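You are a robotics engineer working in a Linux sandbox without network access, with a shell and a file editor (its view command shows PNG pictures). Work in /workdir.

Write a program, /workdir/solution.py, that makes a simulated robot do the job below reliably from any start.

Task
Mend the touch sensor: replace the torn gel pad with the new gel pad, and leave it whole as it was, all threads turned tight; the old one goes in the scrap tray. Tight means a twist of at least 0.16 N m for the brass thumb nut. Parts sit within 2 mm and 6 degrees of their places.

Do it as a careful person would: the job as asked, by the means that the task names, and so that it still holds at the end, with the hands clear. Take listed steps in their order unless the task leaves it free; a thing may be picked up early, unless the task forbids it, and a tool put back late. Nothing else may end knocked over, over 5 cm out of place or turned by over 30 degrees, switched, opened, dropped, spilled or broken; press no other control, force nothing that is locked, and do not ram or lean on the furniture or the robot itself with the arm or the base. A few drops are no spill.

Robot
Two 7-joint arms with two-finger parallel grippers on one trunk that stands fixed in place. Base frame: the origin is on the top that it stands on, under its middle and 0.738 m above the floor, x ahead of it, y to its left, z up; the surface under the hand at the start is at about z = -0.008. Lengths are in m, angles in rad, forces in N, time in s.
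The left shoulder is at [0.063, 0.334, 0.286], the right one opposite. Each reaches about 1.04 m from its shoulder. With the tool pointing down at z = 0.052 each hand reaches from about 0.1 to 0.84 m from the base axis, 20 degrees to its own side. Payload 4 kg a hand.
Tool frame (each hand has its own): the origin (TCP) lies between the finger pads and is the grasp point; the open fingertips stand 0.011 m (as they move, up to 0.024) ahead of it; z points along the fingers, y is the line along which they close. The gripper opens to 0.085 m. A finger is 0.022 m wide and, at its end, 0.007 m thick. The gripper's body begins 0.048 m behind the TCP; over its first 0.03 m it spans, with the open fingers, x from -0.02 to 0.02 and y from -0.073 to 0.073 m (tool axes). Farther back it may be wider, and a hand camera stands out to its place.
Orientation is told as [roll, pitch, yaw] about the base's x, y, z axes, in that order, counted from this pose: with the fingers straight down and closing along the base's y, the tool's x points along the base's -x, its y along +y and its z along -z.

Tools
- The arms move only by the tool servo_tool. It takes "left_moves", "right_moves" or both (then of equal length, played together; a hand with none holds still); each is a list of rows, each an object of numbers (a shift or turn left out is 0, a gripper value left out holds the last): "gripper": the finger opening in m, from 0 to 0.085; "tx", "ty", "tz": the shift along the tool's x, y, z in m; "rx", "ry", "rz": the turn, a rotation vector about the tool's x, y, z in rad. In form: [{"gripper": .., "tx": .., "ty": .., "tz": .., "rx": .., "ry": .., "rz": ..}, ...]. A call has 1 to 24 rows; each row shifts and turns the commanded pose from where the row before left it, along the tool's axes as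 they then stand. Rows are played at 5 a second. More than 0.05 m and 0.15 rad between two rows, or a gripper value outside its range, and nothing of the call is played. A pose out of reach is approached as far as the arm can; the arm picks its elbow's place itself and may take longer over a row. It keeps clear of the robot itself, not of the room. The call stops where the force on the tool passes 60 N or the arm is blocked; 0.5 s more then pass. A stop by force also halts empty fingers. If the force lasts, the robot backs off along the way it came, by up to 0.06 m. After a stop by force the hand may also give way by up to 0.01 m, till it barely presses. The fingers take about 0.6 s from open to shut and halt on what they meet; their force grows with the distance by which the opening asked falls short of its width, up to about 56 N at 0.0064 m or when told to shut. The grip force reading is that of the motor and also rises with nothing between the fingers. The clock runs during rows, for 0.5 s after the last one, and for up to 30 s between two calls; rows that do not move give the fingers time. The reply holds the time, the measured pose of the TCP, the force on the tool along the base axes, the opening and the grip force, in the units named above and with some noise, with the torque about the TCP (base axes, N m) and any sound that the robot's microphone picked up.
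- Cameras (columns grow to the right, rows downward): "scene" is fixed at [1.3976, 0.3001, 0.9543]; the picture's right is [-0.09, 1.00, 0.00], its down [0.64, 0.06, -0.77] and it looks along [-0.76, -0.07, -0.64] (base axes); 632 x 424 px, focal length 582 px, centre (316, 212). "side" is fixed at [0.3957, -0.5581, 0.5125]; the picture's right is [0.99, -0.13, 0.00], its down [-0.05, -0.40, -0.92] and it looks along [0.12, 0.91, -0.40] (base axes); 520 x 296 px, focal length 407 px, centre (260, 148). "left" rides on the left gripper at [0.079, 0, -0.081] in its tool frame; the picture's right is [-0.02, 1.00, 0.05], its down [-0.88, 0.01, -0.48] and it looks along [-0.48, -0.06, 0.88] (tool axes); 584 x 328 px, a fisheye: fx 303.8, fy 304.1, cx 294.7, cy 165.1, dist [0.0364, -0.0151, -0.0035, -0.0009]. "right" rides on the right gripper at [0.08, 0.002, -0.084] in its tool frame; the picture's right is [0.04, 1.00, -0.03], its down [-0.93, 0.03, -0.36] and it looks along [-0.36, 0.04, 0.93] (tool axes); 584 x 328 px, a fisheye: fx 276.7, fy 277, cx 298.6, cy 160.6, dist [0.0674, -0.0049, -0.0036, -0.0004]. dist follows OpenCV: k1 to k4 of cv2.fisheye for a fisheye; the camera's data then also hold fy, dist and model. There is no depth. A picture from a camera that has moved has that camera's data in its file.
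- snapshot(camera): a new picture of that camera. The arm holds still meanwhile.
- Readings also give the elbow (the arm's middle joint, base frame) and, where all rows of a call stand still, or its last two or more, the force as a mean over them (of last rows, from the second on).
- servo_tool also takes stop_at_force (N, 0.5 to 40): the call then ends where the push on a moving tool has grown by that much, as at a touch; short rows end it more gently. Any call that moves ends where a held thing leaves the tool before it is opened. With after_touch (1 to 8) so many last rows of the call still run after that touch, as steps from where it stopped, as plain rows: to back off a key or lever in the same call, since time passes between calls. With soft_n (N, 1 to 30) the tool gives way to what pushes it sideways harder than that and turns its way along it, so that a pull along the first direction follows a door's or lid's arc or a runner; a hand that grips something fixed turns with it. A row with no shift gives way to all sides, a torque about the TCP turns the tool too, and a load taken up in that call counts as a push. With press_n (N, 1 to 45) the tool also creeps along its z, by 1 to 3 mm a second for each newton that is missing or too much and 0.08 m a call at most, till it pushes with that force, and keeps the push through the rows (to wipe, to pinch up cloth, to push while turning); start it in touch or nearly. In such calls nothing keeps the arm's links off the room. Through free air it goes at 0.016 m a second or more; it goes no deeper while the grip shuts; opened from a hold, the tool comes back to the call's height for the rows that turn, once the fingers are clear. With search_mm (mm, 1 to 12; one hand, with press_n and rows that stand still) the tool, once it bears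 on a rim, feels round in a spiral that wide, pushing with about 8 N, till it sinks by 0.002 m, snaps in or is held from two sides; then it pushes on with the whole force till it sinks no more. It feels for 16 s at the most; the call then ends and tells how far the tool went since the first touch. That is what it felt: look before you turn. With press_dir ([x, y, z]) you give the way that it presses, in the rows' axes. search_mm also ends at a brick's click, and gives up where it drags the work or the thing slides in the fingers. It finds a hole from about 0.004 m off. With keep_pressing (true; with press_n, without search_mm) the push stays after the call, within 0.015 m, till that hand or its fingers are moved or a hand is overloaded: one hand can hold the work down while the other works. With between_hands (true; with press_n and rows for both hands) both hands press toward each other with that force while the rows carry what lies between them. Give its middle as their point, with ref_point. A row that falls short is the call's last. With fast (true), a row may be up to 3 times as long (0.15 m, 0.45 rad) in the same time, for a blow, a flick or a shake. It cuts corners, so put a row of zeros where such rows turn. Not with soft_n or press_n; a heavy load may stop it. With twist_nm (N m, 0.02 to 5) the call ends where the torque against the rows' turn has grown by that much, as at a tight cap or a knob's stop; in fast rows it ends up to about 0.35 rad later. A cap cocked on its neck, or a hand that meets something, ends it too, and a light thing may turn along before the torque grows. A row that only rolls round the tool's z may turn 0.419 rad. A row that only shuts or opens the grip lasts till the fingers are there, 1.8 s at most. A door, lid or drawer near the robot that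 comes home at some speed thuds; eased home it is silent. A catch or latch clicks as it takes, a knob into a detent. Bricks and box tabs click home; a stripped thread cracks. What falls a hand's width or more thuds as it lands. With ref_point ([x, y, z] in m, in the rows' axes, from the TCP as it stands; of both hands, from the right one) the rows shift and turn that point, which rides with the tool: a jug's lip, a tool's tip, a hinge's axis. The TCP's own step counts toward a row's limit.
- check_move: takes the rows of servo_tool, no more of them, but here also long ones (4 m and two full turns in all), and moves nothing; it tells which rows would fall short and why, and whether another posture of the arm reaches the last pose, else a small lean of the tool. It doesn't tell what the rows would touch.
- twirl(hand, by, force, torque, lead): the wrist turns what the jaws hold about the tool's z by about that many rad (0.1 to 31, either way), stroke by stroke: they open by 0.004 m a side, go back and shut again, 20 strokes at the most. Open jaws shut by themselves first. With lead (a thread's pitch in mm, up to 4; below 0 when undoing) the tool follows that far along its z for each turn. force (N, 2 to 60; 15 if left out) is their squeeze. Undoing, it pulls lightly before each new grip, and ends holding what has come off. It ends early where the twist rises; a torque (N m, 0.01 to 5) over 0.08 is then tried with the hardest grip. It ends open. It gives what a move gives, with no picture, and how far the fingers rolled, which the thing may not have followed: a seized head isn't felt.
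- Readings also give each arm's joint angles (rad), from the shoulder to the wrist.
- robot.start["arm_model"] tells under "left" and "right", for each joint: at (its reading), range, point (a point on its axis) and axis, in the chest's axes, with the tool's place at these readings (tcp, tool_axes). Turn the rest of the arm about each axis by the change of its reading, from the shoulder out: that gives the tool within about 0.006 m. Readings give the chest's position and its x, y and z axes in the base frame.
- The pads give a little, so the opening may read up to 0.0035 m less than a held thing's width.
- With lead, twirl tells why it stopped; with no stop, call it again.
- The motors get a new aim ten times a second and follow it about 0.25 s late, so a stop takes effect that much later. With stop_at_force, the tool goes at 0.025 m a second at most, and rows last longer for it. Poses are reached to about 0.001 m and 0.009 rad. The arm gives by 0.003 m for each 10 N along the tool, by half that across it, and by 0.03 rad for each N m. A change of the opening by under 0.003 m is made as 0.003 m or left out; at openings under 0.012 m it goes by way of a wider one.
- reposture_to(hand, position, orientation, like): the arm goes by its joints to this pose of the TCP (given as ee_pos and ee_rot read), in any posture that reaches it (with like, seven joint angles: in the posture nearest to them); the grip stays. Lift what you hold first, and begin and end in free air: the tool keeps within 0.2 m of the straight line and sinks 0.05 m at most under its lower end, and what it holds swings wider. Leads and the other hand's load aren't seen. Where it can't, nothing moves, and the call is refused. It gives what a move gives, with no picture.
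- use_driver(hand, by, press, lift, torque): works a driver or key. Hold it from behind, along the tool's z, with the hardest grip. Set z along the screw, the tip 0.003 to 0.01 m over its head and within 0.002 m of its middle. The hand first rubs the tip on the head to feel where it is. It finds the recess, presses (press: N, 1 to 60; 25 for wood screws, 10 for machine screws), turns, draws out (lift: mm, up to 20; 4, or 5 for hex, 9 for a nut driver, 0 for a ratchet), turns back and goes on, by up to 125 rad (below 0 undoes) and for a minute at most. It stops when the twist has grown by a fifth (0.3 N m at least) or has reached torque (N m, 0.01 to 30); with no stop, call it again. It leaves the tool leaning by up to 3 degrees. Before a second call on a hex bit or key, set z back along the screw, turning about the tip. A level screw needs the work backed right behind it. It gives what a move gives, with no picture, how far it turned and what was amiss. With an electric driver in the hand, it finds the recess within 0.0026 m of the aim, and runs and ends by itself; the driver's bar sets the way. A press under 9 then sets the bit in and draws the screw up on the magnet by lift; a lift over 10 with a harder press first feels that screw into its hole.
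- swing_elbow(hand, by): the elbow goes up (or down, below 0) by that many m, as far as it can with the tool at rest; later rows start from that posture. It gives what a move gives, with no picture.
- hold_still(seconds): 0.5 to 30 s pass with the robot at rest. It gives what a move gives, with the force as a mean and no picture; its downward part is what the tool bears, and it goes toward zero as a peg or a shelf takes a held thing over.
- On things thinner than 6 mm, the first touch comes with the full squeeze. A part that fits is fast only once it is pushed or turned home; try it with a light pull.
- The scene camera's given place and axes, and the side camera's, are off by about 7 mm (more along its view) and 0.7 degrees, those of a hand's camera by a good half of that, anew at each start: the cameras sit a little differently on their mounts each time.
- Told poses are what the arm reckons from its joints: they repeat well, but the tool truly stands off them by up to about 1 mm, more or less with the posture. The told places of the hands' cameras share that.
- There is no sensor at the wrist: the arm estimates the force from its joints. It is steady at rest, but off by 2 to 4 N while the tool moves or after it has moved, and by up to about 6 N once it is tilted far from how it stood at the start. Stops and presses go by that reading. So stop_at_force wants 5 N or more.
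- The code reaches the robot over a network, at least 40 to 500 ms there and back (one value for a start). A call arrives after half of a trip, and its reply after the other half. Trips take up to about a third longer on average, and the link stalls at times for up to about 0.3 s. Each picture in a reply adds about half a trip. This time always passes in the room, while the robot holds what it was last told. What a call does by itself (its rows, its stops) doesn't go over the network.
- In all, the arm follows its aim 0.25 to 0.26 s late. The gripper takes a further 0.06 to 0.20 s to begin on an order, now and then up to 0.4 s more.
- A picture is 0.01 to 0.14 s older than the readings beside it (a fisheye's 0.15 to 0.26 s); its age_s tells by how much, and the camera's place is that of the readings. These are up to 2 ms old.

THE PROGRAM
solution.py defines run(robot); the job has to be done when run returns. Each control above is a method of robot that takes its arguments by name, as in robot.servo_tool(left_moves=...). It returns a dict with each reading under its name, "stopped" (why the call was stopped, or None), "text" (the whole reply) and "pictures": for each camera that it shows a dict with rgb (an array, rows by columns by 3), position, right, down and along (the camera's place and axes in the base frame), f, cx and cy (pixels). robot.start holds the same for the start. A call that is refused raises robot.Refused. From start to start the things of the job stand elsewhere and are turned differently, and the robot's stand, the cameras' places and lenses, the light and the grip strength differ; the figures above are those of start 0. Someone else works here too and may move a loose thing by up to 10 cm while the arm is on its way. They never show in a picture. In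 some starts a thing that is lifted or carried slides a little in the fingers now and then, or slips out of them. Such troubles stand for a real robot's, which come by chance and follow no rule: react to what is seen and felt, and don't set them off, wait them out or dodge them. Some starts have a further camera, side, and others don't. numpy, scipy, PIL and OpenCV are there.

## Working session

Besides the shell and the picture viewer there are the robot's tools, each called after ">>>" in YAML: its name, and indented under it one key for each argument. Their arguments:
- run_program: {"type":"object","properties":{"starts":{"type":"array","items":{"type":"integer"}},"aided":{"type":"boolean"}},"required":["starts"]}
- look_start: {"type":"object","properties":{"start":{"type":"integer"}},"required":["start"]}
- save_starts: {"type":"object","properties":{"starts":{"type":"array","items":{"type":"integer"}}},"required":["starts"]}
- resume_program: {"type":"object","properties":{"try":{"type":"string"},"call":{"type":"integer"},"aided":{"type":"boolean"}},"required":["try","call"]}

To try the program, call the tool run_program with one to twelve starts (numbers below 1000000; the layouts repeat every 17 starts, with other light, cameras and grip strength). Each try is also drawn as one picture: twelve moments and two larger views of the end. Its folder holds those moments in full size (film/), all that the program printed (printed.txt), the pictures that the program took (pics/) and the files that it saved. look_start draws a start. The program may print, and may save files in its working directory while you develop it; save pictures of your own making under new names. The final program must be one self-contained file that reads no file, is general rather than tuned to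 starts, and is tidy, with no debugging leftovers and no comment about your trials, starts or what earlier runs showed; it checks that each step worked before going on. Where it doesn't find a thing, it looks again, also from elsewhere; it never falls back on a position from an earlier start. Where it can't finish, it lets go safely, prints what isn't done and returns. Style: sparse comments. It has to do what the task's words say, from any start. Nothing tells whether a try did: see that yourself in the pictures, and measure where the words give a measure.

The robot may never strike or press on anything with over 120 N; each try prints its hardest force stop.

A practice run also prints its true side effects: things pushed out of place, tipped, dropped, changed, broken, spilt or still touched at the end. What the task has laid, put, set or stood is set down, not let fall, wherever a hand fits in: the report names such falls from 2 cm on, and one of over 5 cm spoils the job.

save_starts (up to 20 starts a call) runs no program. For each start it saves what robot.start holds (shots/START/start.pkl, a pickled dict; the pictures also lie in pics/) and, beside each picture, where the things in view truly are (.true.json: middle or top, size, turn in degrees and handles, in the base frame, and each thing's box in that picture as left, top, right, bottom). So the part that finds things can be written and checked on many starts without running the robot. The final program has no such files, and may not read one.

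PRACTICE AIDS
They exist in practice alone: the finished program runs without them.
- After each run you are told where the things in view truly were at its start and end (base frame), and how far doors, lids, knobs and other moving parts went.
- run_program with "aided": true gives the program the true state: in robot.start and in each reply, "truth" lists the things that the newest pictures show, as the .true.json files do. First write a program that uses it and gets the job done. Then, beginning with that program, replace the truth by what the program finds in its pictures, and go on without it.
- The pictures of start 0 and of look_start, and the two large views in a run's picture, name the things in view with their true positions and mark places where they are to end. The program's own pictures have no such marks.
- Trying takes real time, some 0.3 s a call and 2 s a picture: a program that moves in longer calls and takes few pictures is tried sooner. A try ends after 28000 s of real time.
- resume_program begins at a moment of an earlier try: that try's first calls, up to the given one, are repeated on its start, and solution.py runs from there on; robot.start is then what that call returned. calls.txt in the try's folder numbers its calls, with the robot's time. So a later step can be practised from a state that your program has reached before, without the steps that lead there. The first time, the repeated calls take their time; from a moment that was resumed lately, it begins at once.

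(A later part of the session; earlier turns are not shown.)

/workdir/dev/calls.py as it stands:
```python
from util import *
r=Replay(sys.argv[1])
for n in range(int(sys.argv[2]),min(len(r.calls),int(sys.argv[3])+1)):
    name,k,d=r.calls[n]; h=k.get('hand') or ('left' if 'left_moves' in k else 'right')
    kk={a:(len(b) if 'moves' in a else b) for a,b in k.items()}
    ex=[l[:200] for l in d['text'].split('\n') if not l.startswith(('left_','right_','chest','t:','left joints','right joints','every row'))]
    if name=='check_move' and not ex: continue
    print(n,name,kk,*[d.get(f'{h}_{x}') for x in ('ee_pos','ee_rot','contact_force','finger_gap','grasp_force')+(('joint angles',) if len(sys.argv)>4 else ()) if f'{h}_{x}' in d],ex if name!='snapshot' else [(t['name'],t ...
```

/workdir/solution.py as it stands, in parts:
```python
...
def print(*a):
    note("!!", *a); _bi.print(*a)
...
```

```bash
cd /workdir/dev && for s in 0 1 2 3 4 5 6 7 8 9 10 11; do echo "--- $s"; grep -E '!!|HEARD' ../runs/012_start$s/log.txt | cut -c1-160; done; python3 calls.py 012_start9 200 210 j | cut -c1-520
```

```text
--- 0
[ 69  120.4]    HEARD : pop
[345 1369.0]    HEARD : snap
[351 1375.7] !! The sensor is mended, and the torn pad is in the scrap tray.
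--- 1
[ 68  120.9]    HEARD : pop
[185  580.9] !! torn gel pad: stopped in row 5 (left hand): the held thing left the tool; the commanded pose is now the measured one
[186  582.6]    HEARD : thud, thud
[280  708.9] !! Stopped: the torn gel pad was not found.
[280  708.9] !! Not done: scrap the torn gel pad, fit the new gel pad, fit the light ring, fit the clamp plate, fit the second thumb nut, fit the first thumb nu
--- 2
[ 68  119.4]    HEARD : pop
[328 1224.9]    HEARD : snap
[334 1231.7] !! The sensor is mended, and the torn pad is in the scrap tray.
--- 3
[ 65  112.1]    HEARD : pop
[330 1133.2]    HEARD : snap | stopped in row 15 (left hand): th
[339 1146.0] !! The sensor is mended, and the torn pad is in the scrap tray.
--- 4
[ 68  129.4]    HEARD : pop
[328 1323.4] !! dust hood: it is not seen where it should be
[362 1379.4]    HEARD : snap
[368 1386.5] !! The sensor is mended, and the torn pad is in the scrap tray.
--- 5
[ 65  116.7]    HEARD : pop
[331 1374.1]    HEARD : thud | stopped in row 5 (left hand): the
[331 1374.1] !! dust hood: stopped in row 5 (left hand): the held thing left the tool; the commanded pose is now the measured one
[364 1427.1]    HEARD : snap
[370 1434.0] !! The sensor is mended, and the torn pad is in the scrap tray.
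--- 6
[ 65  117.8]    HEARD : pop
[322 1145.6]    HEARD : snap
[328 1152.9] !! The sensor is mended, and the torn pad is in the scrap tray.
--- 7
[ 66  131.7]    HEARD : pop
[313 1184.4] !! first thumb nut: it did not go on
[342 1251.5] !! first thumb nut: it did not go on
[403 1593.5]    HEARD : snap
[409 1601.5] !! The sensor is mended, and the torn pad is in the scrap tray.
--- 8
[ 63  102.3]    HEARD : pop
[326 1278.6]    HEARD : snap | stopped in row 12 (left hand): th
[335 1292.2] !! The sensor is mended, and the torn pad is in the scrap tray.
--- 9
[ 66  117.1]    HEARD : pop
[114  393.6] !! first thumb nut: it is not seen where it should be
[167  692.0] !! clamp plate: stopped in row 8 (left hand): the held thing left the tool; the commanded pose is now the measured one
[240  782.3] !! Stopped: the clamp plate was not found.
[240  782.3] !! Not done: take off the clamp plate, take off the light ring, scrap the torn gel pad, fit the new gel pad, fit the light ring, fit the clamp plat
--- 10
[ 65  124.2]    HEARD : pop
[345 1700.7]    HEARD : snap
[351 1707.9] !! The sensor is mended, and the torn pad is in the scrap tray.
--- 11
[ 62  127.7]    HEARD : pop
[324 1166.1]    HEARD : snap
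[330 1173.7] !! The sensor is mended, and the torn pad is in the scrap tray.
200 snapshot {'camera': 'left'} [('new gel pad', [0.776, 0.507, 0.002], -173.0, 0), ('light ring', [0.651, 0.345, 0.048], 41.0, 0), ('dust hood', [0.468, 0.336, 0.023], 10.0, 0), ('torn gel pad', [0.651, 0.345, 0.052], 41.0, 0)]
202 servo_tool {'left_moves': 15} [0.6922, 0.2735, 0.259] [0.002, 0.203, 2.845] [-1.6, 1.1, 1.0] 0.0852 0.1 [0.058, 0.679, -0.012, 1.056, -0.044, 1.211, 0.241] []
203 servo_tool {'left_moves': 5} [0.713, 0.224, 0.3138] [0.0, 0.349, 2.981] [-1.7, -0.6, 2.9] 0.0852 0.0 [0.176, 0.613, 0.037, 1.038, -0.026, 1.141, 0.016] []
204 snapshot {'camera': 'left'} [('new gel pad', [0.776, 0.507, 0.002], -173.0, 0), ('light ring', [0.651, 0.345, 0.048], 41.0, 0), ('clamp plate', [0.522, 0.205, 0.021], 29.0, 180), ('brass thumb nut', [0.616, 0.204, -0.002], -121.0, 0), ('brass thumb nut', [0.667, 0.224, -0.002], -139.0, 0), ('dust hood', [0.468, 0.336, 0.023], 10.0, 0), ('torn gel pad', [0.651, 0.345, 0.052], 41.0, 0)]
206 servo_tool {'left_moves': 15} [0.6328, 0.4611, 0.1473] [0.005, 0.119, 2.819] [-1.8, 1.3, 2.3] 0.0852 0.0 [-0.284, 0.726, -0.038, 1.328, -0.052, 0.991, 0.607] []
207 servo_tool {'left_moves': 7} [0.6103, 0.5326, 0.0993] [0.0, 0.053, 2.768] [-1.1, 0.7, 2.9] 0.0852 0.1 [-0.391, 0.819, -0.033, 1.307, -0.014, 0.979, 0.75] []
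208 snapshot {'camera': 'left'} [('new gel pad', [0.776, 0.507, 0.002], -173.0, 0), ('light ring', [0.651, 0.345, 0.048], 41.0, 0), ('clamp plate', [0.522, 0.205, 0.021], 29.0, 180), ('brass thumb nut', [0.616, 0.204, -0.002], -121.0, 0), ('brass thumb nut', [0.667, 0.224, -0.002], -139.0, 0), ('dust hood', [0.468, 0.336, 0.023], 10.0, 0), ('torn gel pad', [0.651, 0.345, 0.052], 41.0, 0)]
210 servo_tool {'left_moves': 4} [0.6103, 0.5325, 0.0995] [0.0, 0.053, 2.768] [-1.1, 0.7, 2.7] 0.0852 0.0 [-0.391, 0.819, -0.033, 1.307, -0.014, 0.979, 0.75] []
```

```bash
cd /workdir/dev && cp ../solution.py /tmp/sol_dev_012.py && cat > mkslip.py <<'E'
import pickle,sys
over=float(sys.argv[1]); split=int(sys.argv[2])
S={}
for run,idx,w in (('012_start9',(164,165,167),None),('012_start1',(182,183,185),None)):
    c=pickle.load(open(f'/workdir/runs/{run}/rec.pkl','rb'))
    S[round(c[idx[0]-1][2]['left_ee_pos'][0],2)]=[c[i][1] for i in idx]
open('/workdir/solution.py','w').write(f'''
S={S!r}
def run(robot):
    calls=S[round(robot.start["left_ee_pos"][0],2)]
    calls[0]["left_moves"][0]["gripper"]+=0.011-{over}
    calls[2]["left_moves"]=[{{k:v/{split} for k,v in r.items()}} for r in calls[2]["left_moves"] for _ in range({split})]
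    for k in calls:
        rows=k["left_moves"]
        for i in range(0,len(rows),24):
            d=robot.servo_tool(left_moves=rows[i:i+24]); print(d["t"],d["left_ee_pos"],d["left_finger_gap"],d["left_grasp_force"],d["stopped"])
            if d["stopped"]: break
    d=robot.hold_still(seconds=2); print(d["text"][-80:])
''')
E
python3 mkslip.py 0.003 1; head -c 600 ../solution.py
```

```text
S={0.65: [{'left_moves': [{'gripper': 0.03785083440998825}, {'tz': 0.0}, {'tz': 0.0}]}, {'left_moves': [{'tx': -1.1102230246251565e-16, 'ty': -5.551115123125783e-17, 'tz': -0.0025000000000000022, 'rx': -2.407412430484045e-35, 'ry': 2.783570622747177e-35, 'rz': -4.683342180347676e-17}, {'tx': -1.1102230246251565e-16, 'ty': -5.551115123125783e-17, 'tz': -0.0025000000000000022, 'rx': -2.407412430484045e-35, 'ry': 2.783570622747177e-35, 'rz': -4.683342180347676e-17}, {'tx': -1.1102230246251565e-16, 'ty': -5.551115123125783e-17, 'tz': -0.0024999999999999883, 'rx': -2.407412430484045e-35, 'ry': 2.7
```

>>> resume_program:
  try: "012_start9"
  call: 163
  aided: true

```text
start 9: the program ran to its end; ended at 694 s after 4 calls; force stops 0; side effects: none; picture: runs/013_start9/film.png
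truly, at the start (base frame, m): new gel pad middle [0.776, 0.507, 0.002], turned -173.0 degrees; dust hood middle [0.651, 0.345, 0.067], turned 41.0 degrees; scrap tray top [0.501, 0.148, -0.006], turned 18.0 degrees; leaflet middle [0.432, 0.485, 0.126], turned 30.0 degrees; scrap tray middle [0.501, 0.148, 0.004], turned 18.0 degrees
truly, at the end (base frame, m): new gel pad middle [0.776, 0.507, 0.002], turned -173.0 degrees; light ring middle [0.651, 0.345, 0.048], turned 41.0 degrees; clamp plate middle [0.534, 0.227, -0.005], turned 11.0 degrees; brass thumb nut middle [0.616, 0.204, -0.002], turned -121.0 degrees; brass thumb nut middle [0.667, 0.224, -0.002], turned -139.0 degrees; dust hood middle [0.453, 0.325, 0.023], turned 29.0 degrees; torn gel pad middle [0.651, 0.345, 0.052], turned 41.0 degrees; scrap tray top [0.502, 0.125, -0.006], turned 5.0 degrees; scrap tray middle [0.502, 0.125, 0.004], turned 5.0 degrees; leaflet middle [0.432, 0.485, 0.126], turned 30.0 degrees
685.6 [0.6512, 0.3446, 0.0751] 0.0492 17.4 None
689.4 [0.6508, 0.3444, 0.1052] 0.0492 17.6 None
691.6 [0.4987, 0.2082, 0.1088] 0.0456 0.0 stopped in row 8 (left hand): the held thing left the tool; the commanded pose is now the measured one
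01, 0.0, 0.2859]
chest axes: [[1.0, 0.0, 0.0], [0.0, 1.0, 0.0], [0.0, 0.0, 1.0]]
```

View /workdir/runs/013_start9/film.png

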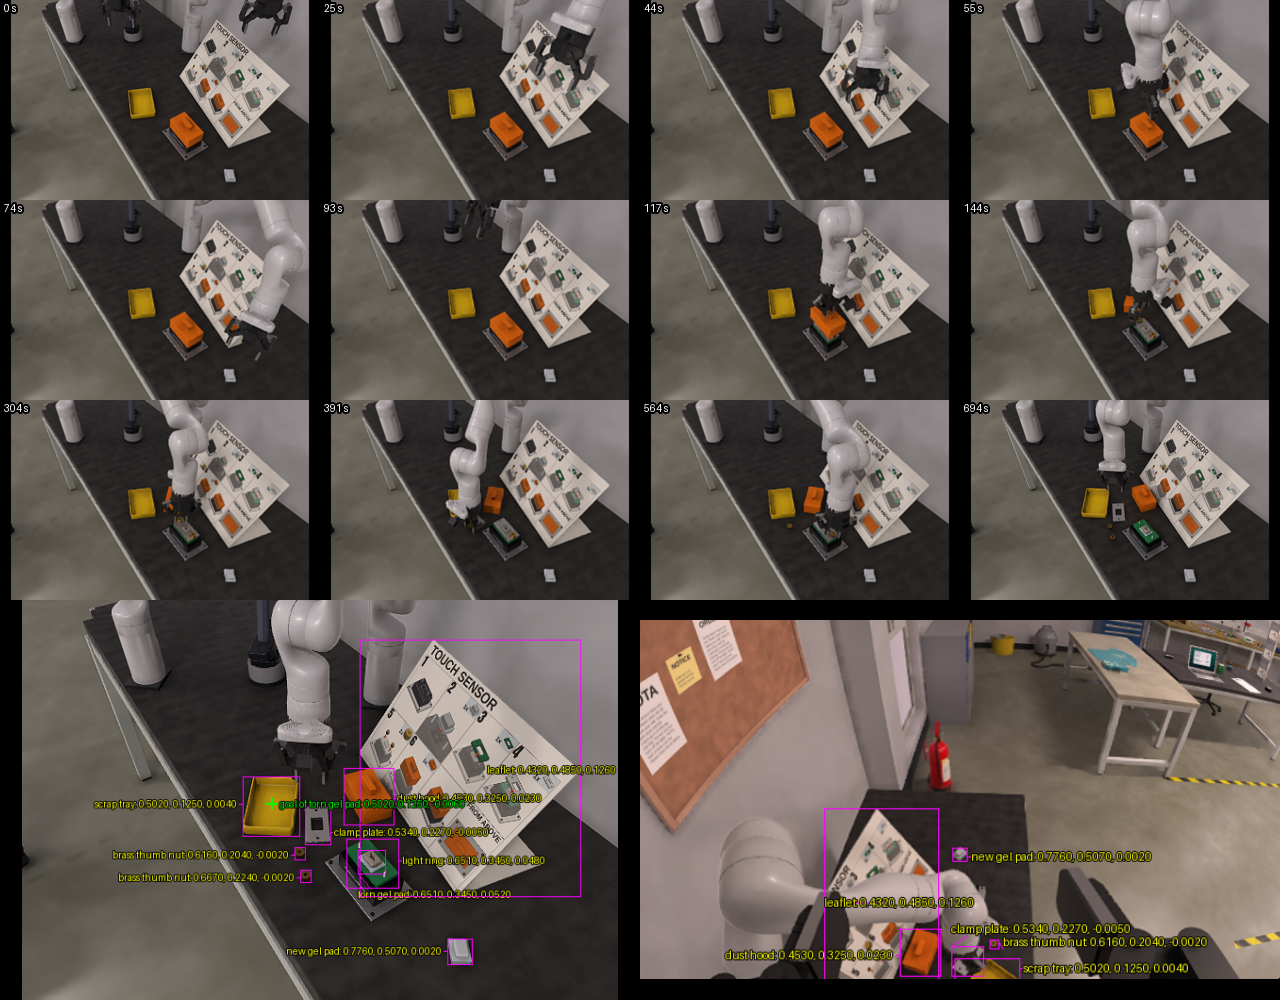

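```bash
cd /workdir/runs/013_start9 && ls -R . | head -40; cat calls.txt | tail -8
```

```text
.:
calls.txt
film
film.png
printed.txt
solution.py

./film:
00_0s.png
01_25s.png
02_44s.png
03_55s.png
04_74s.png
05_93s.png
06_117s.png
07_144s.png
08_304s.png
09_391s.png
10_564s.png
11_694s.png
160 679.9 s servo_tool
161 680.0 s snapshot
162 681.7 s servo_tool
163 684.0 s servo_tool
164 685.6 s servo_tool
165 689.4 s servo_tool
166 691.6 s servo_tool
167 694.4 s hold_still
```

```bash
cd /workdir/dev && python3 mkslip.py 0.003 1; tail -12 ../solution.py | cut -c1-200
```

```text
S={0.65: [{'left_moves': [{'gripper': 0.03785083440998825}, {'tz': 0.0}, {'tz': 0.0}]}, {'left_moves': [{'tx': -1.1102230246251565e-16, 'ty': -5.551115123125783e-17, 'tz': -0.0025000000000000022, 'rx'
def run(robot):
    calls=S[round(robot.start["left_ee_pos"][0],2)]
    calls[0]["left_moves"][0]["gripper"]+=0.011-0.003
    calls[2]["left_moves"]=[{k:v/1 for k,v in r.items()} for r in calls[2]["left_moves"] for _ in range(1)]
    for k in calls:
        rows=k["left_moves"]
        for i in range(0,len(rows),24):
            d=robot.servo_tool(left_moves=rows[i:i+24]); print(d["t"],d["left_ee_pos"],d["left_finger_gap"],d["left_grasp_force"],d["stopped"])
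            if d["stopped"]: break
    d=robot.hold_still(seconds=2); print(d["text"][-80:])
```

>>> resume_program:
  try: "012_start1"
  call: 181
  aided: true

```text
start 1: the program ran to its end; ended at 583 s after 4 calls; force stops 0; side effects: ts pad torn was dropped, not set down; picture: runs/014_start1/film.png
truly, at the start (base frame, m): new gel pad middle [0.652, 0.484, 0.007], turned 101.0 degrees; dust hood middle [0.554, 0.3, 0.078], turned 48.0 degrees; scrap tray top [0.421, 0.086, -0.002], turned 47.0 degrees; leaflet middle [0.385, 0.497, 0.132], turned 57.0 degrees; scrap tray middle [0.421, 0.086, 0.008], turned 47.0 degrees
truly, at the end (base frame, m): new gel pad middle [0.652, 0.484, 0.007], turned 101.0 degrees; light ring middle [0.556, 0.465, -0.001], turned 48.0 degrees; clamp plate middle [0.643, 0.225, -0.001], turned 48.0 degrees; brass thumb nut middle [0.644, 0.405, 0.002], turned -129.0 degrees; brass thumb nut middle [0.539, 0.15, 0.002], turned -16.0 degrees; dust hood middle [0.241, 0.044, 0.029], turned -42.0 degrees; torn gel pad middle [0.469, 0.409, 0.016], turned -12.0 degrees; scrap tray top [0.421, 0.086, -0.002], turned 47.0 degrees; leaflet middle [0.385, 0.497, 0.132], turned 57.0 degrees; scrap tray middle [0.421, 0.086, 0.008], turned 47.0 degrees
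575.1 [0.5539, 0.3001, 0.0774] 0.0348 17.2 None
579.0 [0.5536, 0.3, 0.1067] 0.0348 17.5 None
580.5 [0.5109, 0.2865, 0.1588] 0.032 0.0 stopped in row 5 (left hand): the held thing left the tool; the commanded pose is now the measured one
1, -0.0, 0.2859]
chest axes: [[1.0, 0.0, 0.0], [0.0, 1.0, 0.0], [0.0, 0.0, 1.0]]
```

View /workdir/runs/014_start1/film.png

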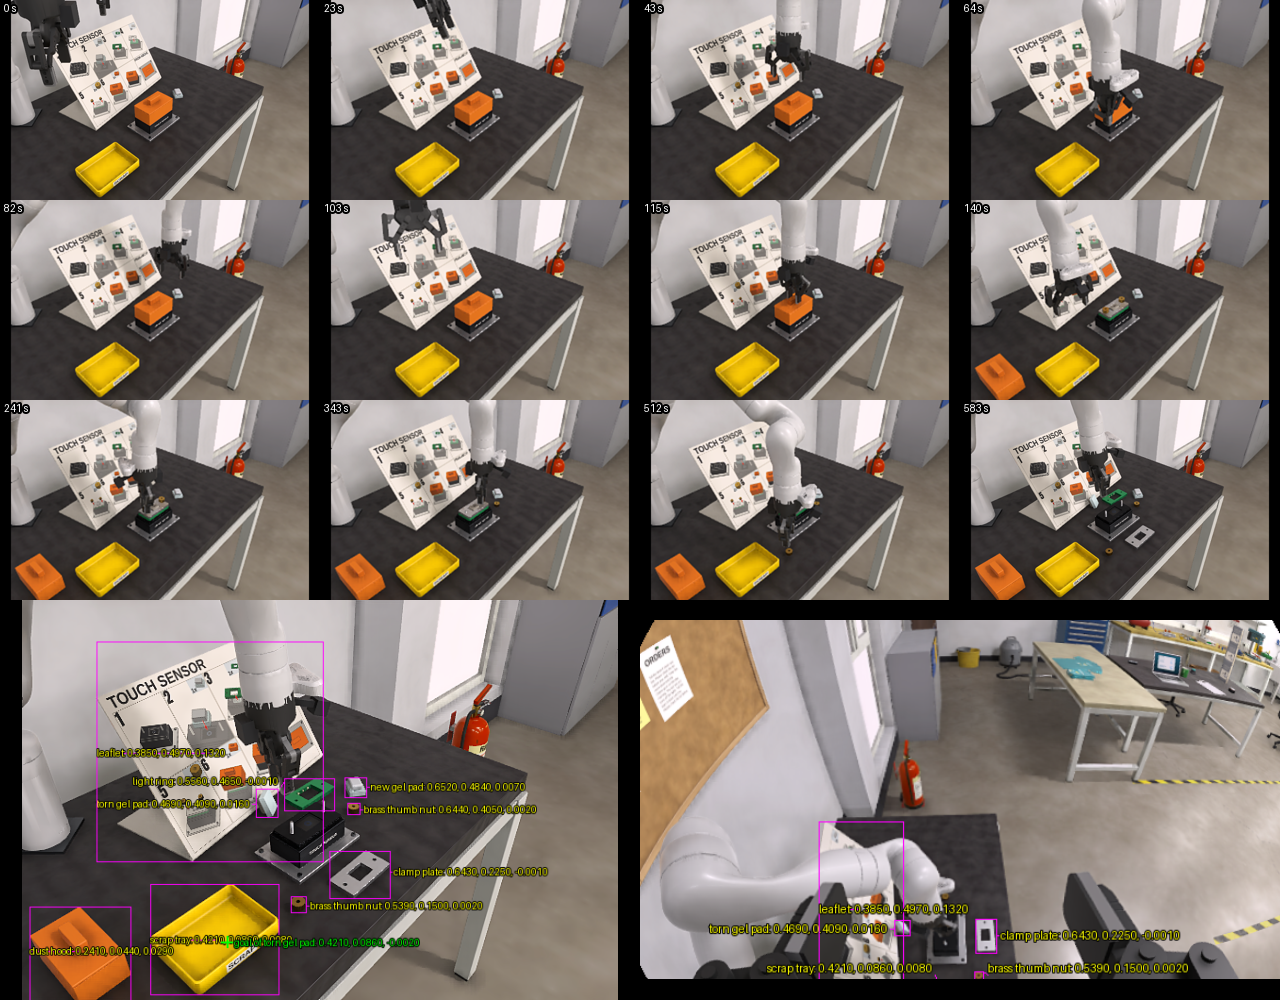

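```bash
cd /workdir/dev && python3 - <<'E'
import pickle
c=pickle.load(open('/workdir/runs/012_start1/rec.pkl','rb'))
for r in c[185][1]['left_moves']: print({k:round(v,3) for k,v in r.items()})
c=pickle.load(open('/workdir/runs/012_start9/rec.pkl','rb'))
print()
for r in c[167][1]['left_moves']: print({k:round(v,3) for k,v in r.items()})
E
python3 calls.py 012_start5 325 345 | cut -c1-330
```

```text
{'tx': -0.0, 'ty': -0.0, 'tz': -0.023, 'rx': 0.0, 'ry': -0.0, 'rz': -0.0}
{'tx': -0.012, 'ty': -0.008, 'tz': -0.009, 'rx': -0.004, 'ry': 0.029, 'rz': 0.104}
{'tx': -0.012, 'ty': -0.007, 'tz': -0.009, 'rx': -0.004, 'ry': 0.029, 'rz': 0.104}
{'tx': -0.013, 'ty': -0.002, 'tz': -0.01, 'rx': -0.009, 'ry': 0.029, 'rz': 0.107}
{'tx': -0.013, 'ty': -0.001, 'tz': -0.011, 'rx': -0.009, 'ry': 0.029, 'rz': 0.107}
{'tx': -0.014, 'ty': 0.005, 'tz': -0.012, 'rx': -0.016, 'ry': 0.029, 'rz': 0.112}
{'tx': -0.013, 'ty': 0.006, 'tz': -0.012, 'rx': -0.016, 'ry': 0.029, 'rz': 0.112}
{'tx': -0.013, 'ty': 0.012, 'tz': -0.013, 'rx': -0.024, 'ry': 0.029, 'rz': 0.118}
{'tx': -0.011, 'ty': 0.014, 'tz': -0.013, 'rx': -0.024, 'ry': 0.029, 'rz': 0.118}
{'tx': -0.011, 'ty': 0.021, 'tz': -0.014, 'rx': -0.034, 'ry': 0.029, 'rz': 0.125}
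{'tx': -0.008, 'ty': 0.022, 'tz': -0.013, 'rx': -0.034, 'ry': 0.029, 'rz': 0.125}
{'tx': -0.005, 'ty': 0.019, 'tz': -0.01, 'rx': -0.03, 'ry': 0.019, 'rz': 0.089}
{'tx': -0.003, 'ty': 0.02, 'tz': -0.009, 'rx': -0.03, 'ry': 0.019, 'rz': 0.089}
{'tx': -0.001, 'ty': 0.021, 'tz': -0.008, 'rx': -0.03, 'ry': 0.019, 'rz': 0.089}

{'tx': -0.0, 'ty': 0.0, 'tz': -0.004, 'rx': 0.0, 'ry': 0.0, 'rz': 0.0}
{'tx': -0.039, 'ty': 0.0, 'tz': 0.0, 'rx': 0.001, 'ry': 0.0, 'rz': 0.116}
{'tx': -0.038, 'ty': 0.005, 'tz': 0.0, 'rx': 0.0, 'ry': 0.0, 'rz': 0.12}
{'tx': -0.037, 'ty': 0.01, 'tz': 0.0, 'rx': 0.0, 'ry': 0.0, 'rz': 0.126}
{'tx': -0.036, 'ty': 0.014, 'tz': 0.0, 'rx': 0.0, 'ry': 0.0, 'rz': 0.131}
{'tx': -0.017, 'ty': 0.009, 'tz': 0.0, 'rx': 0.0, 'ry': 0.0, 'rz': 0.069}
{'tx': -0.016, 'ty': 0.011, 'tz': 0.0, 'rx': 0.0, 'ry': 0.0, 'rz': 0.069}
{'tx': -0.015, 'ty': 0.012, 'tz': 0.0, 'rx': 0.0, 'ry': 0.0, 'rz': 0.072}
{'tx': -0.015, 'ty': 0.013, 'tz': 0.0, 'rx': 0.0, 'ry': 0.0, 'rz': 0.072}
{'tx': -0.014, 'ty': 0.014, 'tz': 0.0, 'rx': 0.0, 'ry': 0.0, 'rz': 0.075}
{'tx': -0.013, 'ty': 0.015, 'tz': 0.0, 'rx': 0.0, 'ry': 0.0, 'rz': 0.075}
325 snapshot {'camera': 'left'} [('new gel pad', [0.447, 0.284, 0.06], -133.0, 0), ('light ring', [0.447, 0.285, 0.056], 47.0, 0), ('clamp plate', [0.446, 0.285, 0.064], 47.0, 0), ('dust hood', [0.207, 0.045, 0.029], -88.0, 0), ('torn gel pad', [0.368, 0.055, 0.01], -49.0, 0)]
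326 servo_tool {'left_moves': 4} [0.2068, 0.0454, 0.109] [-0.002, 0.0, 1.599] [0.8, 0.1, 0.1] 0.0304 0.1 []
327 servo_tool {'left_moves': 8, 'stop_at_force': 7} [0.2076, 0.0451, 0.0686] [0.0, 0.0, 1.599] [-0.2, 0.6, 0.1] 0.0304 0.0 []
328 servo_tool {'left_moves': 3} [0.2076, 0.0452, 0.0685] [-0.002, 0.0, 1.599] [0.2, 0.5, -0.2] 0.0163 56.9 []
329 servo_tool {'left_moves': 4} [0.2072, 0.0452, 0.099] [-0.002, 0.0, 1.599] [1.3, 0.1, -3.3] 0.0163 55.9 []
331 servo_tool {'left_moves': 19} [0.2389, 0.0761, 0.1781] [0.005, 0.003, 1.913] [0.6, 0.0, -1.2] 0.0048 0.0 ['heard: thud', 'stopped in row 5 (left hand): the held thing left the tool; the commanded pose is now the measured one']
332 servo_tool {'left_moves': 3} [0.2388, 0.0762, 0.1779] [0.005, 0.003, 1.913] [0.2, 0.1, -1.2] 0.0187 0.1 []
333 servo_tool {'left_moves': 5} [0.239, 0.0766, 0.2185] [0.005, 0.003, 1.913] [0.7, 1.0, -1.9] 0.0187 0.1 []
335 servo_tool {'left_moves': 10} [0.2389, 0.1008, 0.1365] [-0.004, 0.051, 1.487] [0.9, 0.5, -0.8] 0.0848 0.1 []
336 snapshot {'camera': 'left'} [('new gel pad', [0.447, 0.284, 0.06], -133.0, 0), ('brass thumb nut', [0.474, 0.315, 0.076], 140.0, 0), ('dust hood', [0.204, 0.038, 0.029], -80.0, 0), ('torn gel pad', [0.368, 0.055, 0.01], -49.0, 0)]
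338 servo_tool {'left_moves': 7} [0.2274, 0.1339, 0.191] [0.0, 0.344, 1.683] [1.1, 2.5, -2.2] 0.0848 0.1 []
339 snapshot {'camera': 'left'} [('new gel pad', [0.447, 0.284, 0.06], -133.0, 0), ('light ring', [0.447, 0.285, 0.056], 47.0, 0), ('clamp plate', [0.446, 0.285, 0.064], 47.0, 0), ('brass thumb nut', [0.419, 0.256, 0.076], -32.0, 0), ('dust hood', [0.204, 0.038, 0.029], -80.0, 0), ('torn gel pad', [0.368, 0.055, 0.01], -49.0, 0)
341 servo_tool {'left_moves': 9} [0.2083, 0.0629, 0.1373] [0.002, 0.052, 1.334] [0.5, 1.1, -0.8] 0.0848 0.0 []
342 snapshot {'camera': 'left'} [('new gel pad', [0.447, 0.284, 0.06], -133.0, 0), ('dust hood', [0.204, 0.038, 0.029], -80.0, 0), ('torn gel pad', [0.368, 0.055, 0.01], -49.0, 0)]
344 servo_tool {'left_moves': 15} [0.1808, 0.047, 0.1377] [0.004, 0.051, 2.735] [0.4, 0.5, -1.3] 0.0848 0.0 []
345 servo_tool {'left_moves': 4} [0.1807, 0.0468, 0.1377] [0.004, 0.051, 2.731] [0.3, 0.4, -1.3] 0.0848 0.1 []
```

```bash
cd /workdir/dev && grep -H "left the tool" ../runs/*/log.txt | cut -c1-110; python3 stats.py 012 'nut put_on' | cut -c1-260; sed -n '/bring first thumb nut put_on/,/bring dust hood put_on/p' ../runs/012_start7/log.txt | cut -c1-330 | head -30
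```

```text
../runs/010_start15/log.txt:[153  680.6]    miss [0.0001 0.0001 0.0137] [-0.0025 -0.      0.0019] : [0.1039, -
../runs/010_start15/log.txt:[153  680.6] !! clamp plate: stopped in row 7 (right hand): the held thing left th
../runs/010_start15/log.txt:[172  709.7]    miss [-0.0002  0.0002  0.0091] [-0.0027  0.0002  0.0021] w: [0.113
../runs/010_start15/log.txt:[172  709.7] !! clamp plate: stopped in row 9 (right hand): the held thing left th
../runs/010_start15/log.txt:[193  741.2]    miss [-0.1068 -0.0573  0.0001] [ 0.003  -0.006   0.0043] ow: [0.14
../runs/010_start15/log.txt:[193  741.2] !! clamp plate: stopped in row 5 (right hand): the held thing left th
../runs/010_start9/log.txt:[170  715.3]    miss [-0.0018 -0.0177  0.0005] [ 0.005  -0.0002 -0.075 ] bow: [0.03
../runs/010_start9/log.txt:[170  715.3] !! clamp plate: stopped in row 10 (left hand): the held thing left the
../runs/012_start1/log.txt:[185  580.9] !! torn gel pad: stopped in row 5 (left hand): the held thing left the
../runs/012_start5/log.txt:[331 1374.1] !! dust hood: stopped in row 5 (left hand): the held thing left the to
../runs/012_start9/log.txt:[167  692.0] !! clamp plate: stopped in row 8 (left hand): the held thing left the 
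0 second thumb i(1.0 -0.3 0. 0.) h(0.98 -0.3 0.6) t2.0 t2.0 P12 w5 w12 w12 w12 w1T i(0.96 0. 0. -0.4)
0 first thumb  i(1.0 0.3 0.1 0.) h(0.91 0.5 -0.3) t2.1 t2.1 P12 w5 w12 w12 w12 w1T i(0.98 0. 0. -0.1)
2 second thumb i(1.0 -0.1 0. 0.) h(0.96 0.8 -0.3) t0.8 w5 w12 w12 w7T i(0.97 0. 0. 0.3)
2 first thumb  i(1.0 0.2 0.1 0.) h(0.97 -0.2 0.4) t0.5 w5 w12 w12 w7T i(1.0 0. 0. -0.3)
3 second thumb i(1.0 0.4 -0.1 0.) h(0.99 0.8 -0.3) t0.3 w5 w12 w12 w4T i(0.97 0. 0. -0.4)
3 first thumb  i(1.0 0.1 -0. 0.) h(0.96 0.4 -0.5) t2.8 t0.1 w5 w12 w12 w5T i(0.96 0. 0. 0.5)
4 second thumb i(1.0 -0.2 -0.4 0.) h(0.99 -1.2 1.2) t1.5 w5 w12 w12 w12 w1T i(0.99 0. 0. 0.1)
4 first thumb  i(1.0 -0.1 0.2 0.) h(0.97 -0.3 0.5) t1.4 w5 w12 w12 w12 w1T i(0.98 0. 0. 0.)
5 second thumb i(1.0 -0.2 -0.1 0.) h(1.0 -1.3 2.8) t3.2 t1.0 w5 w12 w12 w12 w3T i(0.95 0. 0. -0.7)
5 first thumb  i(1.0 0. -0. 0.) h(0.95 -0.6 0.7) t1.9 t1.9 P12! w5 w12 w12 w12 w2T i(0.97 -0. 0. 0.1)
6 second thumb i(1.0 0.1 0.4 0.) h(1.0 0.3 -0.2) t0.0 w5 w12 w12 w5T i(0.94 0. 0. 0.3)
6 first thumb  i(1.0 -0.3 -0. 0.) h(0.87 -1.7 2.4) t-0.6 w5 w12 w12 w5T i(0.88 0. 0. -0.5)
7 second thumb i(0.99 0.4 0.1 0.) h(0.77 -0.4 0.5) t2.0 t2.0 P12 w5 w12 w12 w12 w3T i(0.91 0. 0. -0.4)
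7 first thumb  i(1.0 0.3 0. 0.) h(0.68 -0.1 0.2) t2.1 t2.1 P12 !! it did not go on up28 t-0.3 i(1.0 -0.2 0.2 0.) h(0.85 -0.1 0.4) t2.2 t2.2 P12 !! it did not go on up26 t-0.4 i(1.0 -0. 0.1 0.) h(0.78 -0.4 0.7) t2.1 t2.1 P12 w5 w12 w12 w12 w3T i(0.97 0. -0. -0.
8 second thumb i(1.0 -0.1 0.1 0.) h(0.96 1.3 -0.7) t0.5 w5 w12 w12 w12T i(0.93 -0. 0. -1.2)
8 first thumb  i(1.0 -0.1 -0.1 0.) h(0.78 2.3 -2.1) t1.2 w5 w12 w12 w12T i(0.95 0. 0. 0.4)
10 second thumb i(1.0 0.2 0.3 0.) h(0.95 0.8 -0.1) t0.6 w5 w12 w12 w8T i(0.93 0. -0. 0.2)
10 first thumb  i(1.0 -0.2 -0.3 0.) h(0.92 0.7 -0.7) t0.6 w5 w12 w12 w8T i(0.93 0. -0. -0.4)
11 second thumb i(1.0 0.1 -0.2 0.) h(0.92 1.1 -0.6) t-0.5 w5 w12 w12 w1T i(0.96 0. 0. 0.2)
11 first thumb  i(1.0 -0.2 -0.2 0.) h(0.99 0.3 0.2) t-0.4 w5 w12 w12 w1T i(0.99 0. 0. -0.3)
[297 1143.5] === bring first thumb nut put_on_seat
[303 1149.8] inspect first thumb nut [1.   0.97 0.94] [ 0.3993  0.1936 -0.0029] [0.3 0.  0. ] -0.0000
[306 1156.7]    grip 0.0224 31.1000 0.0230 [ 0.1  0.3 -0.6] twist 0.2300 0.0000 [ 0.  0. 27.]
[310 1161.3]    in hand [0.68 0.64 0.6 ] -0.1000 0.2000
[311 1165.2]    touch at 2.1000 [-0.2  0. ]
[312 1166.9]    touch at 2.1000 [-0.2 -0.1]
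[313 1184.4]    press 12 {'search_mm': 3} [0.4934 0.2354 0.1079]  [': [0.0, 0.0, -0.0003]\nchest position: [0.0, 0.0, 0.2857]\nchest axes: [[1.0, 0.0, 0.0001], [0.0, 1.0, 0.0001], [-0.0001, -0.0001, 1.0]]']
[313 1184.4] !! first thumb nut: it did not go on
[314 1188.5]    pull 28.4000 
[317 1196.1]    touch at -0.3000 [ 0.4 -0.2]
[323 1204.5]    confirm first thumb nut [ 0.4004  0.1931 -0.0018] [51.7277  1.4709] 1.0000
[327 1210.9]    confirm first thumb nut [ 0.4002  0.1938 -0.0026] [51.7275  0.2851] 1.0000
[327 1210.9]    flat [(1.0), (1.0)]
[332 1216.1] inspect first thumb nut [1.   0.97 0.94] [ 0.3998  0.1938 -0.0029] [-0.2  0.2  0. ] 0.0000
[335 1223.2]    grip 0.0224 31.8000 0.0230 [-0.1  0.  -0.6] twist 0.2400 0.0000 [-0.  0. 27.]
[339 1227.9]    in hand [0.85 0.81 0.77] -0.1000 0.4000
[340 1232.3]    touch at 2.2000 [-0.3 -0.2]
[341 1234.0]    touch at 2.2000 [-0.3 -0.2]
[342 1251.5]    press 12 {'search_mm': 3} [0.493  0.2355 0.108 ]  [': [-0.0001, 0.0003, -0.0003]\nchest position: [0.0, 0.0, 0.2857]\nchest axes: [[1.0, 0.0, 0.0001], [0.0, 1.0, 0.0001], [-0.0001, -0.0001, 1.0]]']
[342 1251.5] !! first thumb nut: it did not go on
[343 1255.6]    pull 26.2000 
[346 1263.0]    touch at -0.4000 [-0.3 -0.4]
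[352 1271.4]    confirm first thumb nut [ 0.3998  0.1928 -0.0019] [51.7409  2.3773] 1.0000
[356 1277.8]    confirm first thumb nut [ 0.3994  0.1938 -0.0029] [51.724   0.1467] 1.0000
[356 1277.8]    flat [(1.0), (1.0)]
[361 1283.2] inspect first thumb nut [1.   0.97 0.94] [ 0.3993  0.1938 -0.0029] [-0.   0.1  0. ] 0.0000
[364 1290.5]    grip 0.0224 30.7000 0.0230 [-0.3 -0.3  0.6] twist 0.2400 0.0000 [ 0.  0. 27.]
[368 1295.6]    in hand [0.78 0.73 0.69] -0.4000 0.7000
[369 1299.8]    touch at 2.1000 [-0.3 -0.3]
[370 1301.5]    touch at 2.1000 [-0.3 -0.3]
```

```bash
cd /workdir/dev && python3 stats.py 012 'hood put_on' | cut -c1-260; python3 stats.py 012 'nut put_aside' | cut -c1-200; sed -n '/bring second thumb nut put_aside/,/bring clamp/p' ../runs/012_start10/log.txt | cut -c1-330 | head -24;  sed -n '/bring first thumb nut put_aside/,/bring second/p' ../runs/012_start9/log.txt | cut -c1-230 | head -24
```

```text
0 dust hood pu i(0.97 -0.2 -0.1 0.) h(0.92 -0.1 -4.6) t-3.2 P20 snap P34 P3 i(0.86 -0.1 -0.4 0.)
2 dust hood pu i(0.9 0.2 -0.1 0.) h(0.98 -0.4 1.8) t-8.9 P20 snap P34 P3 i(0.98 -0.3 -0.2 0.)
3 dust hood pu i(0.99 -0.1 -0.1 0.) h(0.87 0.2 0.8) snap  t-9.2 P20 P34 P45 P3 i(1.0 -0.4 -0.5 0.)
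4 dust hood pu i(0.12 0.8 0.2 0.) !! it is not seen where  i(0.93 0.2 0.2 0.) h(0.95 -0.3 1.4) t-7.9 snap P20 P3 i(0.98 -0.5 -0. 0.)
5 dust hood pu i(0.95 0.2 0.1 0.) thud  !! the held thing left t i(0.98 0.1 0.3 0.) h(0.93 0.2 1.0) t-8.7 P20 snap P34 P3 i(0.96 0.5 -0.4 0.)
6 dust hood pu i(0.95 0.2 -0. 0.) h(0.84 0.3 1.1) t-8.1 P20 P34 snap P45 P3 i(0.93 0.1 0.4 0.)
7 dust hood pu i(0.96 0.1 -0.2 0.) h(0.93 0.3 0.4) t-9.0 P20 snap P34 P3 i(0.98 0.1 0.4 0.)
8 dust hood pu i(0.98 0. 0.1 0.) h(0.9 0.5 -5.3) snap  t-3.2 P20 P34 P45 P3 i(0.99 0.3 -0. 0.)
10 dust hood pu i(0.95 0.2 -0.4 0.) h(0.91 0.0 0.9) t-9.1 P20 snap P34 P3 i(0.96 -0.1 0.4 0.)
11 dust hood pu i(0.98 0.3 -0.1 0.) h(0.95 -0.5 1.5) t-8.0 P20 snap P34 P3 i(0.99 -0.7 0.2 0.)
0 first thumb  i(0.98 0. 0. 0.4) w-16 w-13 w-13 w-3O up30 t-2.1 i(1.0 -0.4 -0.2 0.)
0 second thumb i(0.88 0. 0. 0.2) w-16 w-12 w-9O up30 t-1.4 i(1.0 0.2 0.5 0.)
1 first thumb  i(0.93 0. 0. 0.7) w-16 w-13O up30 t1.5 t1.5 i(1.0 -0.3 0.7 0.)
1 second thumb i(1.0 0. -0. 0.5) w-16 w-13O up30 t1.6 t1.6 i(1.0 -0.1 0.4 0.)
2 first thumb  i(1.0 0. 0. 0.3) w-16 w-13 w-6O up30 t0.3 i(1.0 -0.1 0. 0.)
2 second thumb i(1.0 0. 0. -0.1) w-16 w-13 w-9O up30 t0.0 i(1.0 0.1 0.1 0.)
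3 first thumb  i(0.92 0. 0. 1.5) w-16 w-9O up30 t1.1 t1.1 i(1.0 -0.8 0.7 0.)
3 second thumb i(0.95 0. 0. -0.) w-16 w-13 w-9O up30 t0.8 i(1.0 -0.5 1.1 0.)
4 first thumb  i(0.96 0. 0. 0.8) w-16 w-13 w-13O up31 t-0.4 i(1.0 -0. 0. 0.)
4 second thumb i(0.96 0. 0. 0.4) w-17 w-13 w-9O up30 t-0.6 i(1.0 -0.1 0.2 0.)
5 first thumb  i(0.94 -0. 0. -0.4) w-13 w-13 w-13 w-9O up30 t-1.6 i(1.0 -0.1 0.5 0.)
5 second thumb i(0.78 0. 0. 0.8) w-17 w-13 w-6O up31 t-1.8 i(1.0 0.9 -0.1 0.)
6 first thumb  i(0.95 0. 0. 0.9) w-16 w-9O up30 t1.6 t1.6 i(1.0 -0.2 0.8 0.)
6 second thumb i(0.96 0. 0. 0.2) w-16 w-13 w-6O up30 t-1.5 i(1.0 -0.1 0.2 0.)
7 first thumb  i(0.97 0. -0. 0.5) w-16 w-13 w-13O up30 t-1.1 i(1.0 0. 0.1 0.)
7 second thumb i(0.89 0. 0. 1.5) w-16 w-13 w-6O up30 t-1.8 i(1.0 -0.1 0.2 0.)
8 first thumb  i(0.94 0. 0. -0.1) w-16 w-13 w-13 w-3O up30 t-1.7 i(1.0 -0.2 0.6 0.)
8 second thumb i(0.96 -0. 0. 0.4) w-16 w-13 w-9O up30 t-1.0 i(1.0 0. 0.1 0.)
9 first thumb  i(0.92 0. 0. 1.1) w-16 w-13 w-13O up30 t-0.2 i(0.21 -1.2 0.6 0.) !! it is not seen where 
9 second thumb i(0.95 0. 0. -0.1) w-16 w-13 w-13 w-3O up30 t-0.8 i(1.0 -0.5 -0.4 0.)
10 first thumb  i(0.95 0. -0. -0.3) w-16 w-13 w-13 w-3O up30 t-1.1 i(1.0 -1.6 0.9 0.)
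10 second thumb i(0.97 0. -0. 1.5) w-16 w-13 w-9 w-9 w-9 w-9 w-9 w-10O up30 t-1.6 i(1.0 0.4 -1.2 0.)
11 first thumb  i(0.99 0. 0. 0.2) w-16 w-9O up30 t1.0 t1.0 i(1.0 -0.2 0.1 0.)
11 second thumb i(0.97 0. 0. -0.) w-14 w-13 w-6O up29 t0.6 i(1.0 0. 0.2 0.)
[113  427.7] === bring second thumb nut put_aside
[118  432.6] inspect second thumb nut [0.97 0.94 0.91] [0.602  0.4491 0.0761] [ 0.  -0.   1.5] 0.0000
[121  513.6]    twirl {'by': -31.0, 'lead': -1.0, 'force': 30} [0.6026 0.4493 0.1079] 0.0350  : -16.23
[123  584.1]    twirl {'by': -31.0, 'lead': -1.0, 'force': 30} [0.6015 0.4488 0.1073] 0.0350  : -12.56
[125  647.6]    twirl {'by': -31.0, 'lead': -1.0, 'force': 30} [0.602  0.4492 0.1048] 0.0346  : -9.442
[127  715.0]    twirl {'by': -31.0, 'lead': -1.0, 'force': 60} [0.6029 0.4495 0.1051] 0.0346  : -9.442
[129  781.1]    twirl {'by': -31.0, 'lead': -1.0, 'force': 60} [0.601  0.4489 0.1051] 0.0346  : -9.442
[131  847.1]    twirl {'by': -31.0, 'lead': -1.0, 'force': 60} [0.6022 0.4495 0.1047] 0.0346  : -9.442
[133  914.5]    twirl {'by': -31.0, 'lead': -1.0, 'force': 60} [0.6022 0.4495 0.105 ] 0.0346  : -9.442
[135  978.7]    twirl {'by': -31.0, 'lead': -1.0, 'force': 60} [0.6031 0.4491 0.1105] 0.0236 it has come off its thread and is still held : -9.617
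[136  980.1]    grip 0.0236 77.8000 0.0236 [ 1.1 -0.2 -5.9] twist -0.3600 0.0000 [ 0. -0. 27.]
[137  984.1]    pull 30.0000 
[143 1000.1]    touch at -1.6000 [-0.2 -0.5]
[148 1005.4] inspect second thumb nut [1.   0.97 0.94] [ 0.6515  0.3392 -0.005 ] [ 0.4 -1.2  0. ] 0.0000
[148 1005.4] === bring clamp plate put_aside
[ 89  146.7] === bring first thumb nut put_aside
[ 95  152.9] inspect first thumb nut [0.92 0.89 0.86] [0.6227 0.32   0.0614] [0.  0.  1.1] 0.0000
[ 98  234.5]    twirl {'by': -31.0, 'lead': -1.0, 'force': 30} [0.6229 0.3202 0.0921] 0.0312  : -15.70
[100  303.8]    twirl {'by': -31.0, 'lead': -1.0, 'force': 30} [0.6226 0.32   0.0925] 0.0312  : -12.56
[102  371.0]    twirl {'by': -31.0, 'lead': -1.0, 'force': 30} [0.6222 0.3194 0.0962] 0.0208 it has come off its thread and is still held : -12.56
[103  372.2]    grip 0.0208 59.9000 0.0207 [-0.7  0.5 -5.8] twist 0.2100 0.0000 [ 0.  0. 26.]
[104  376.0]    pull 30.5000 
[109  389.4]    touch at -0.2000 [ 0.2 -0. ]
[114  393.6] inspect first thumb nut [0.2  0.21 0.13] [ 0.62    0.2103 -0.0093] [-1.2  0.6  0. ] -0.0000
[114  393.6] !! first thumb nut: it is not seen where it should be
[119  399.4]    confirm first thumb nut [ 0.6219  0.209  -0.0053] [-4.2986  1.2482] 0.2200
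[122  402.3]    sightings [((1.0), ([ 0.6162,  0.2037, -0.0093])), ((0.36), ([ 0.5507,  0.206 , -0.0093])), ((0.22), ([ 0.5495,  0.145 , -0.0093]))]
[125  405.5]    confirm first thumb nut [ 0.6168  0.2032 -0.0093] [-0.0221  2.203 ] 1.0000
[129  410.5]    confirm first thumb nut [ 0.6174  0.2033 -0.0084] [0.0265 3.8318] 1.0000
[129  410.5]    flat [(1.0), (1.0)]
[129  410.5] === bring second thumb nut put_aside
```

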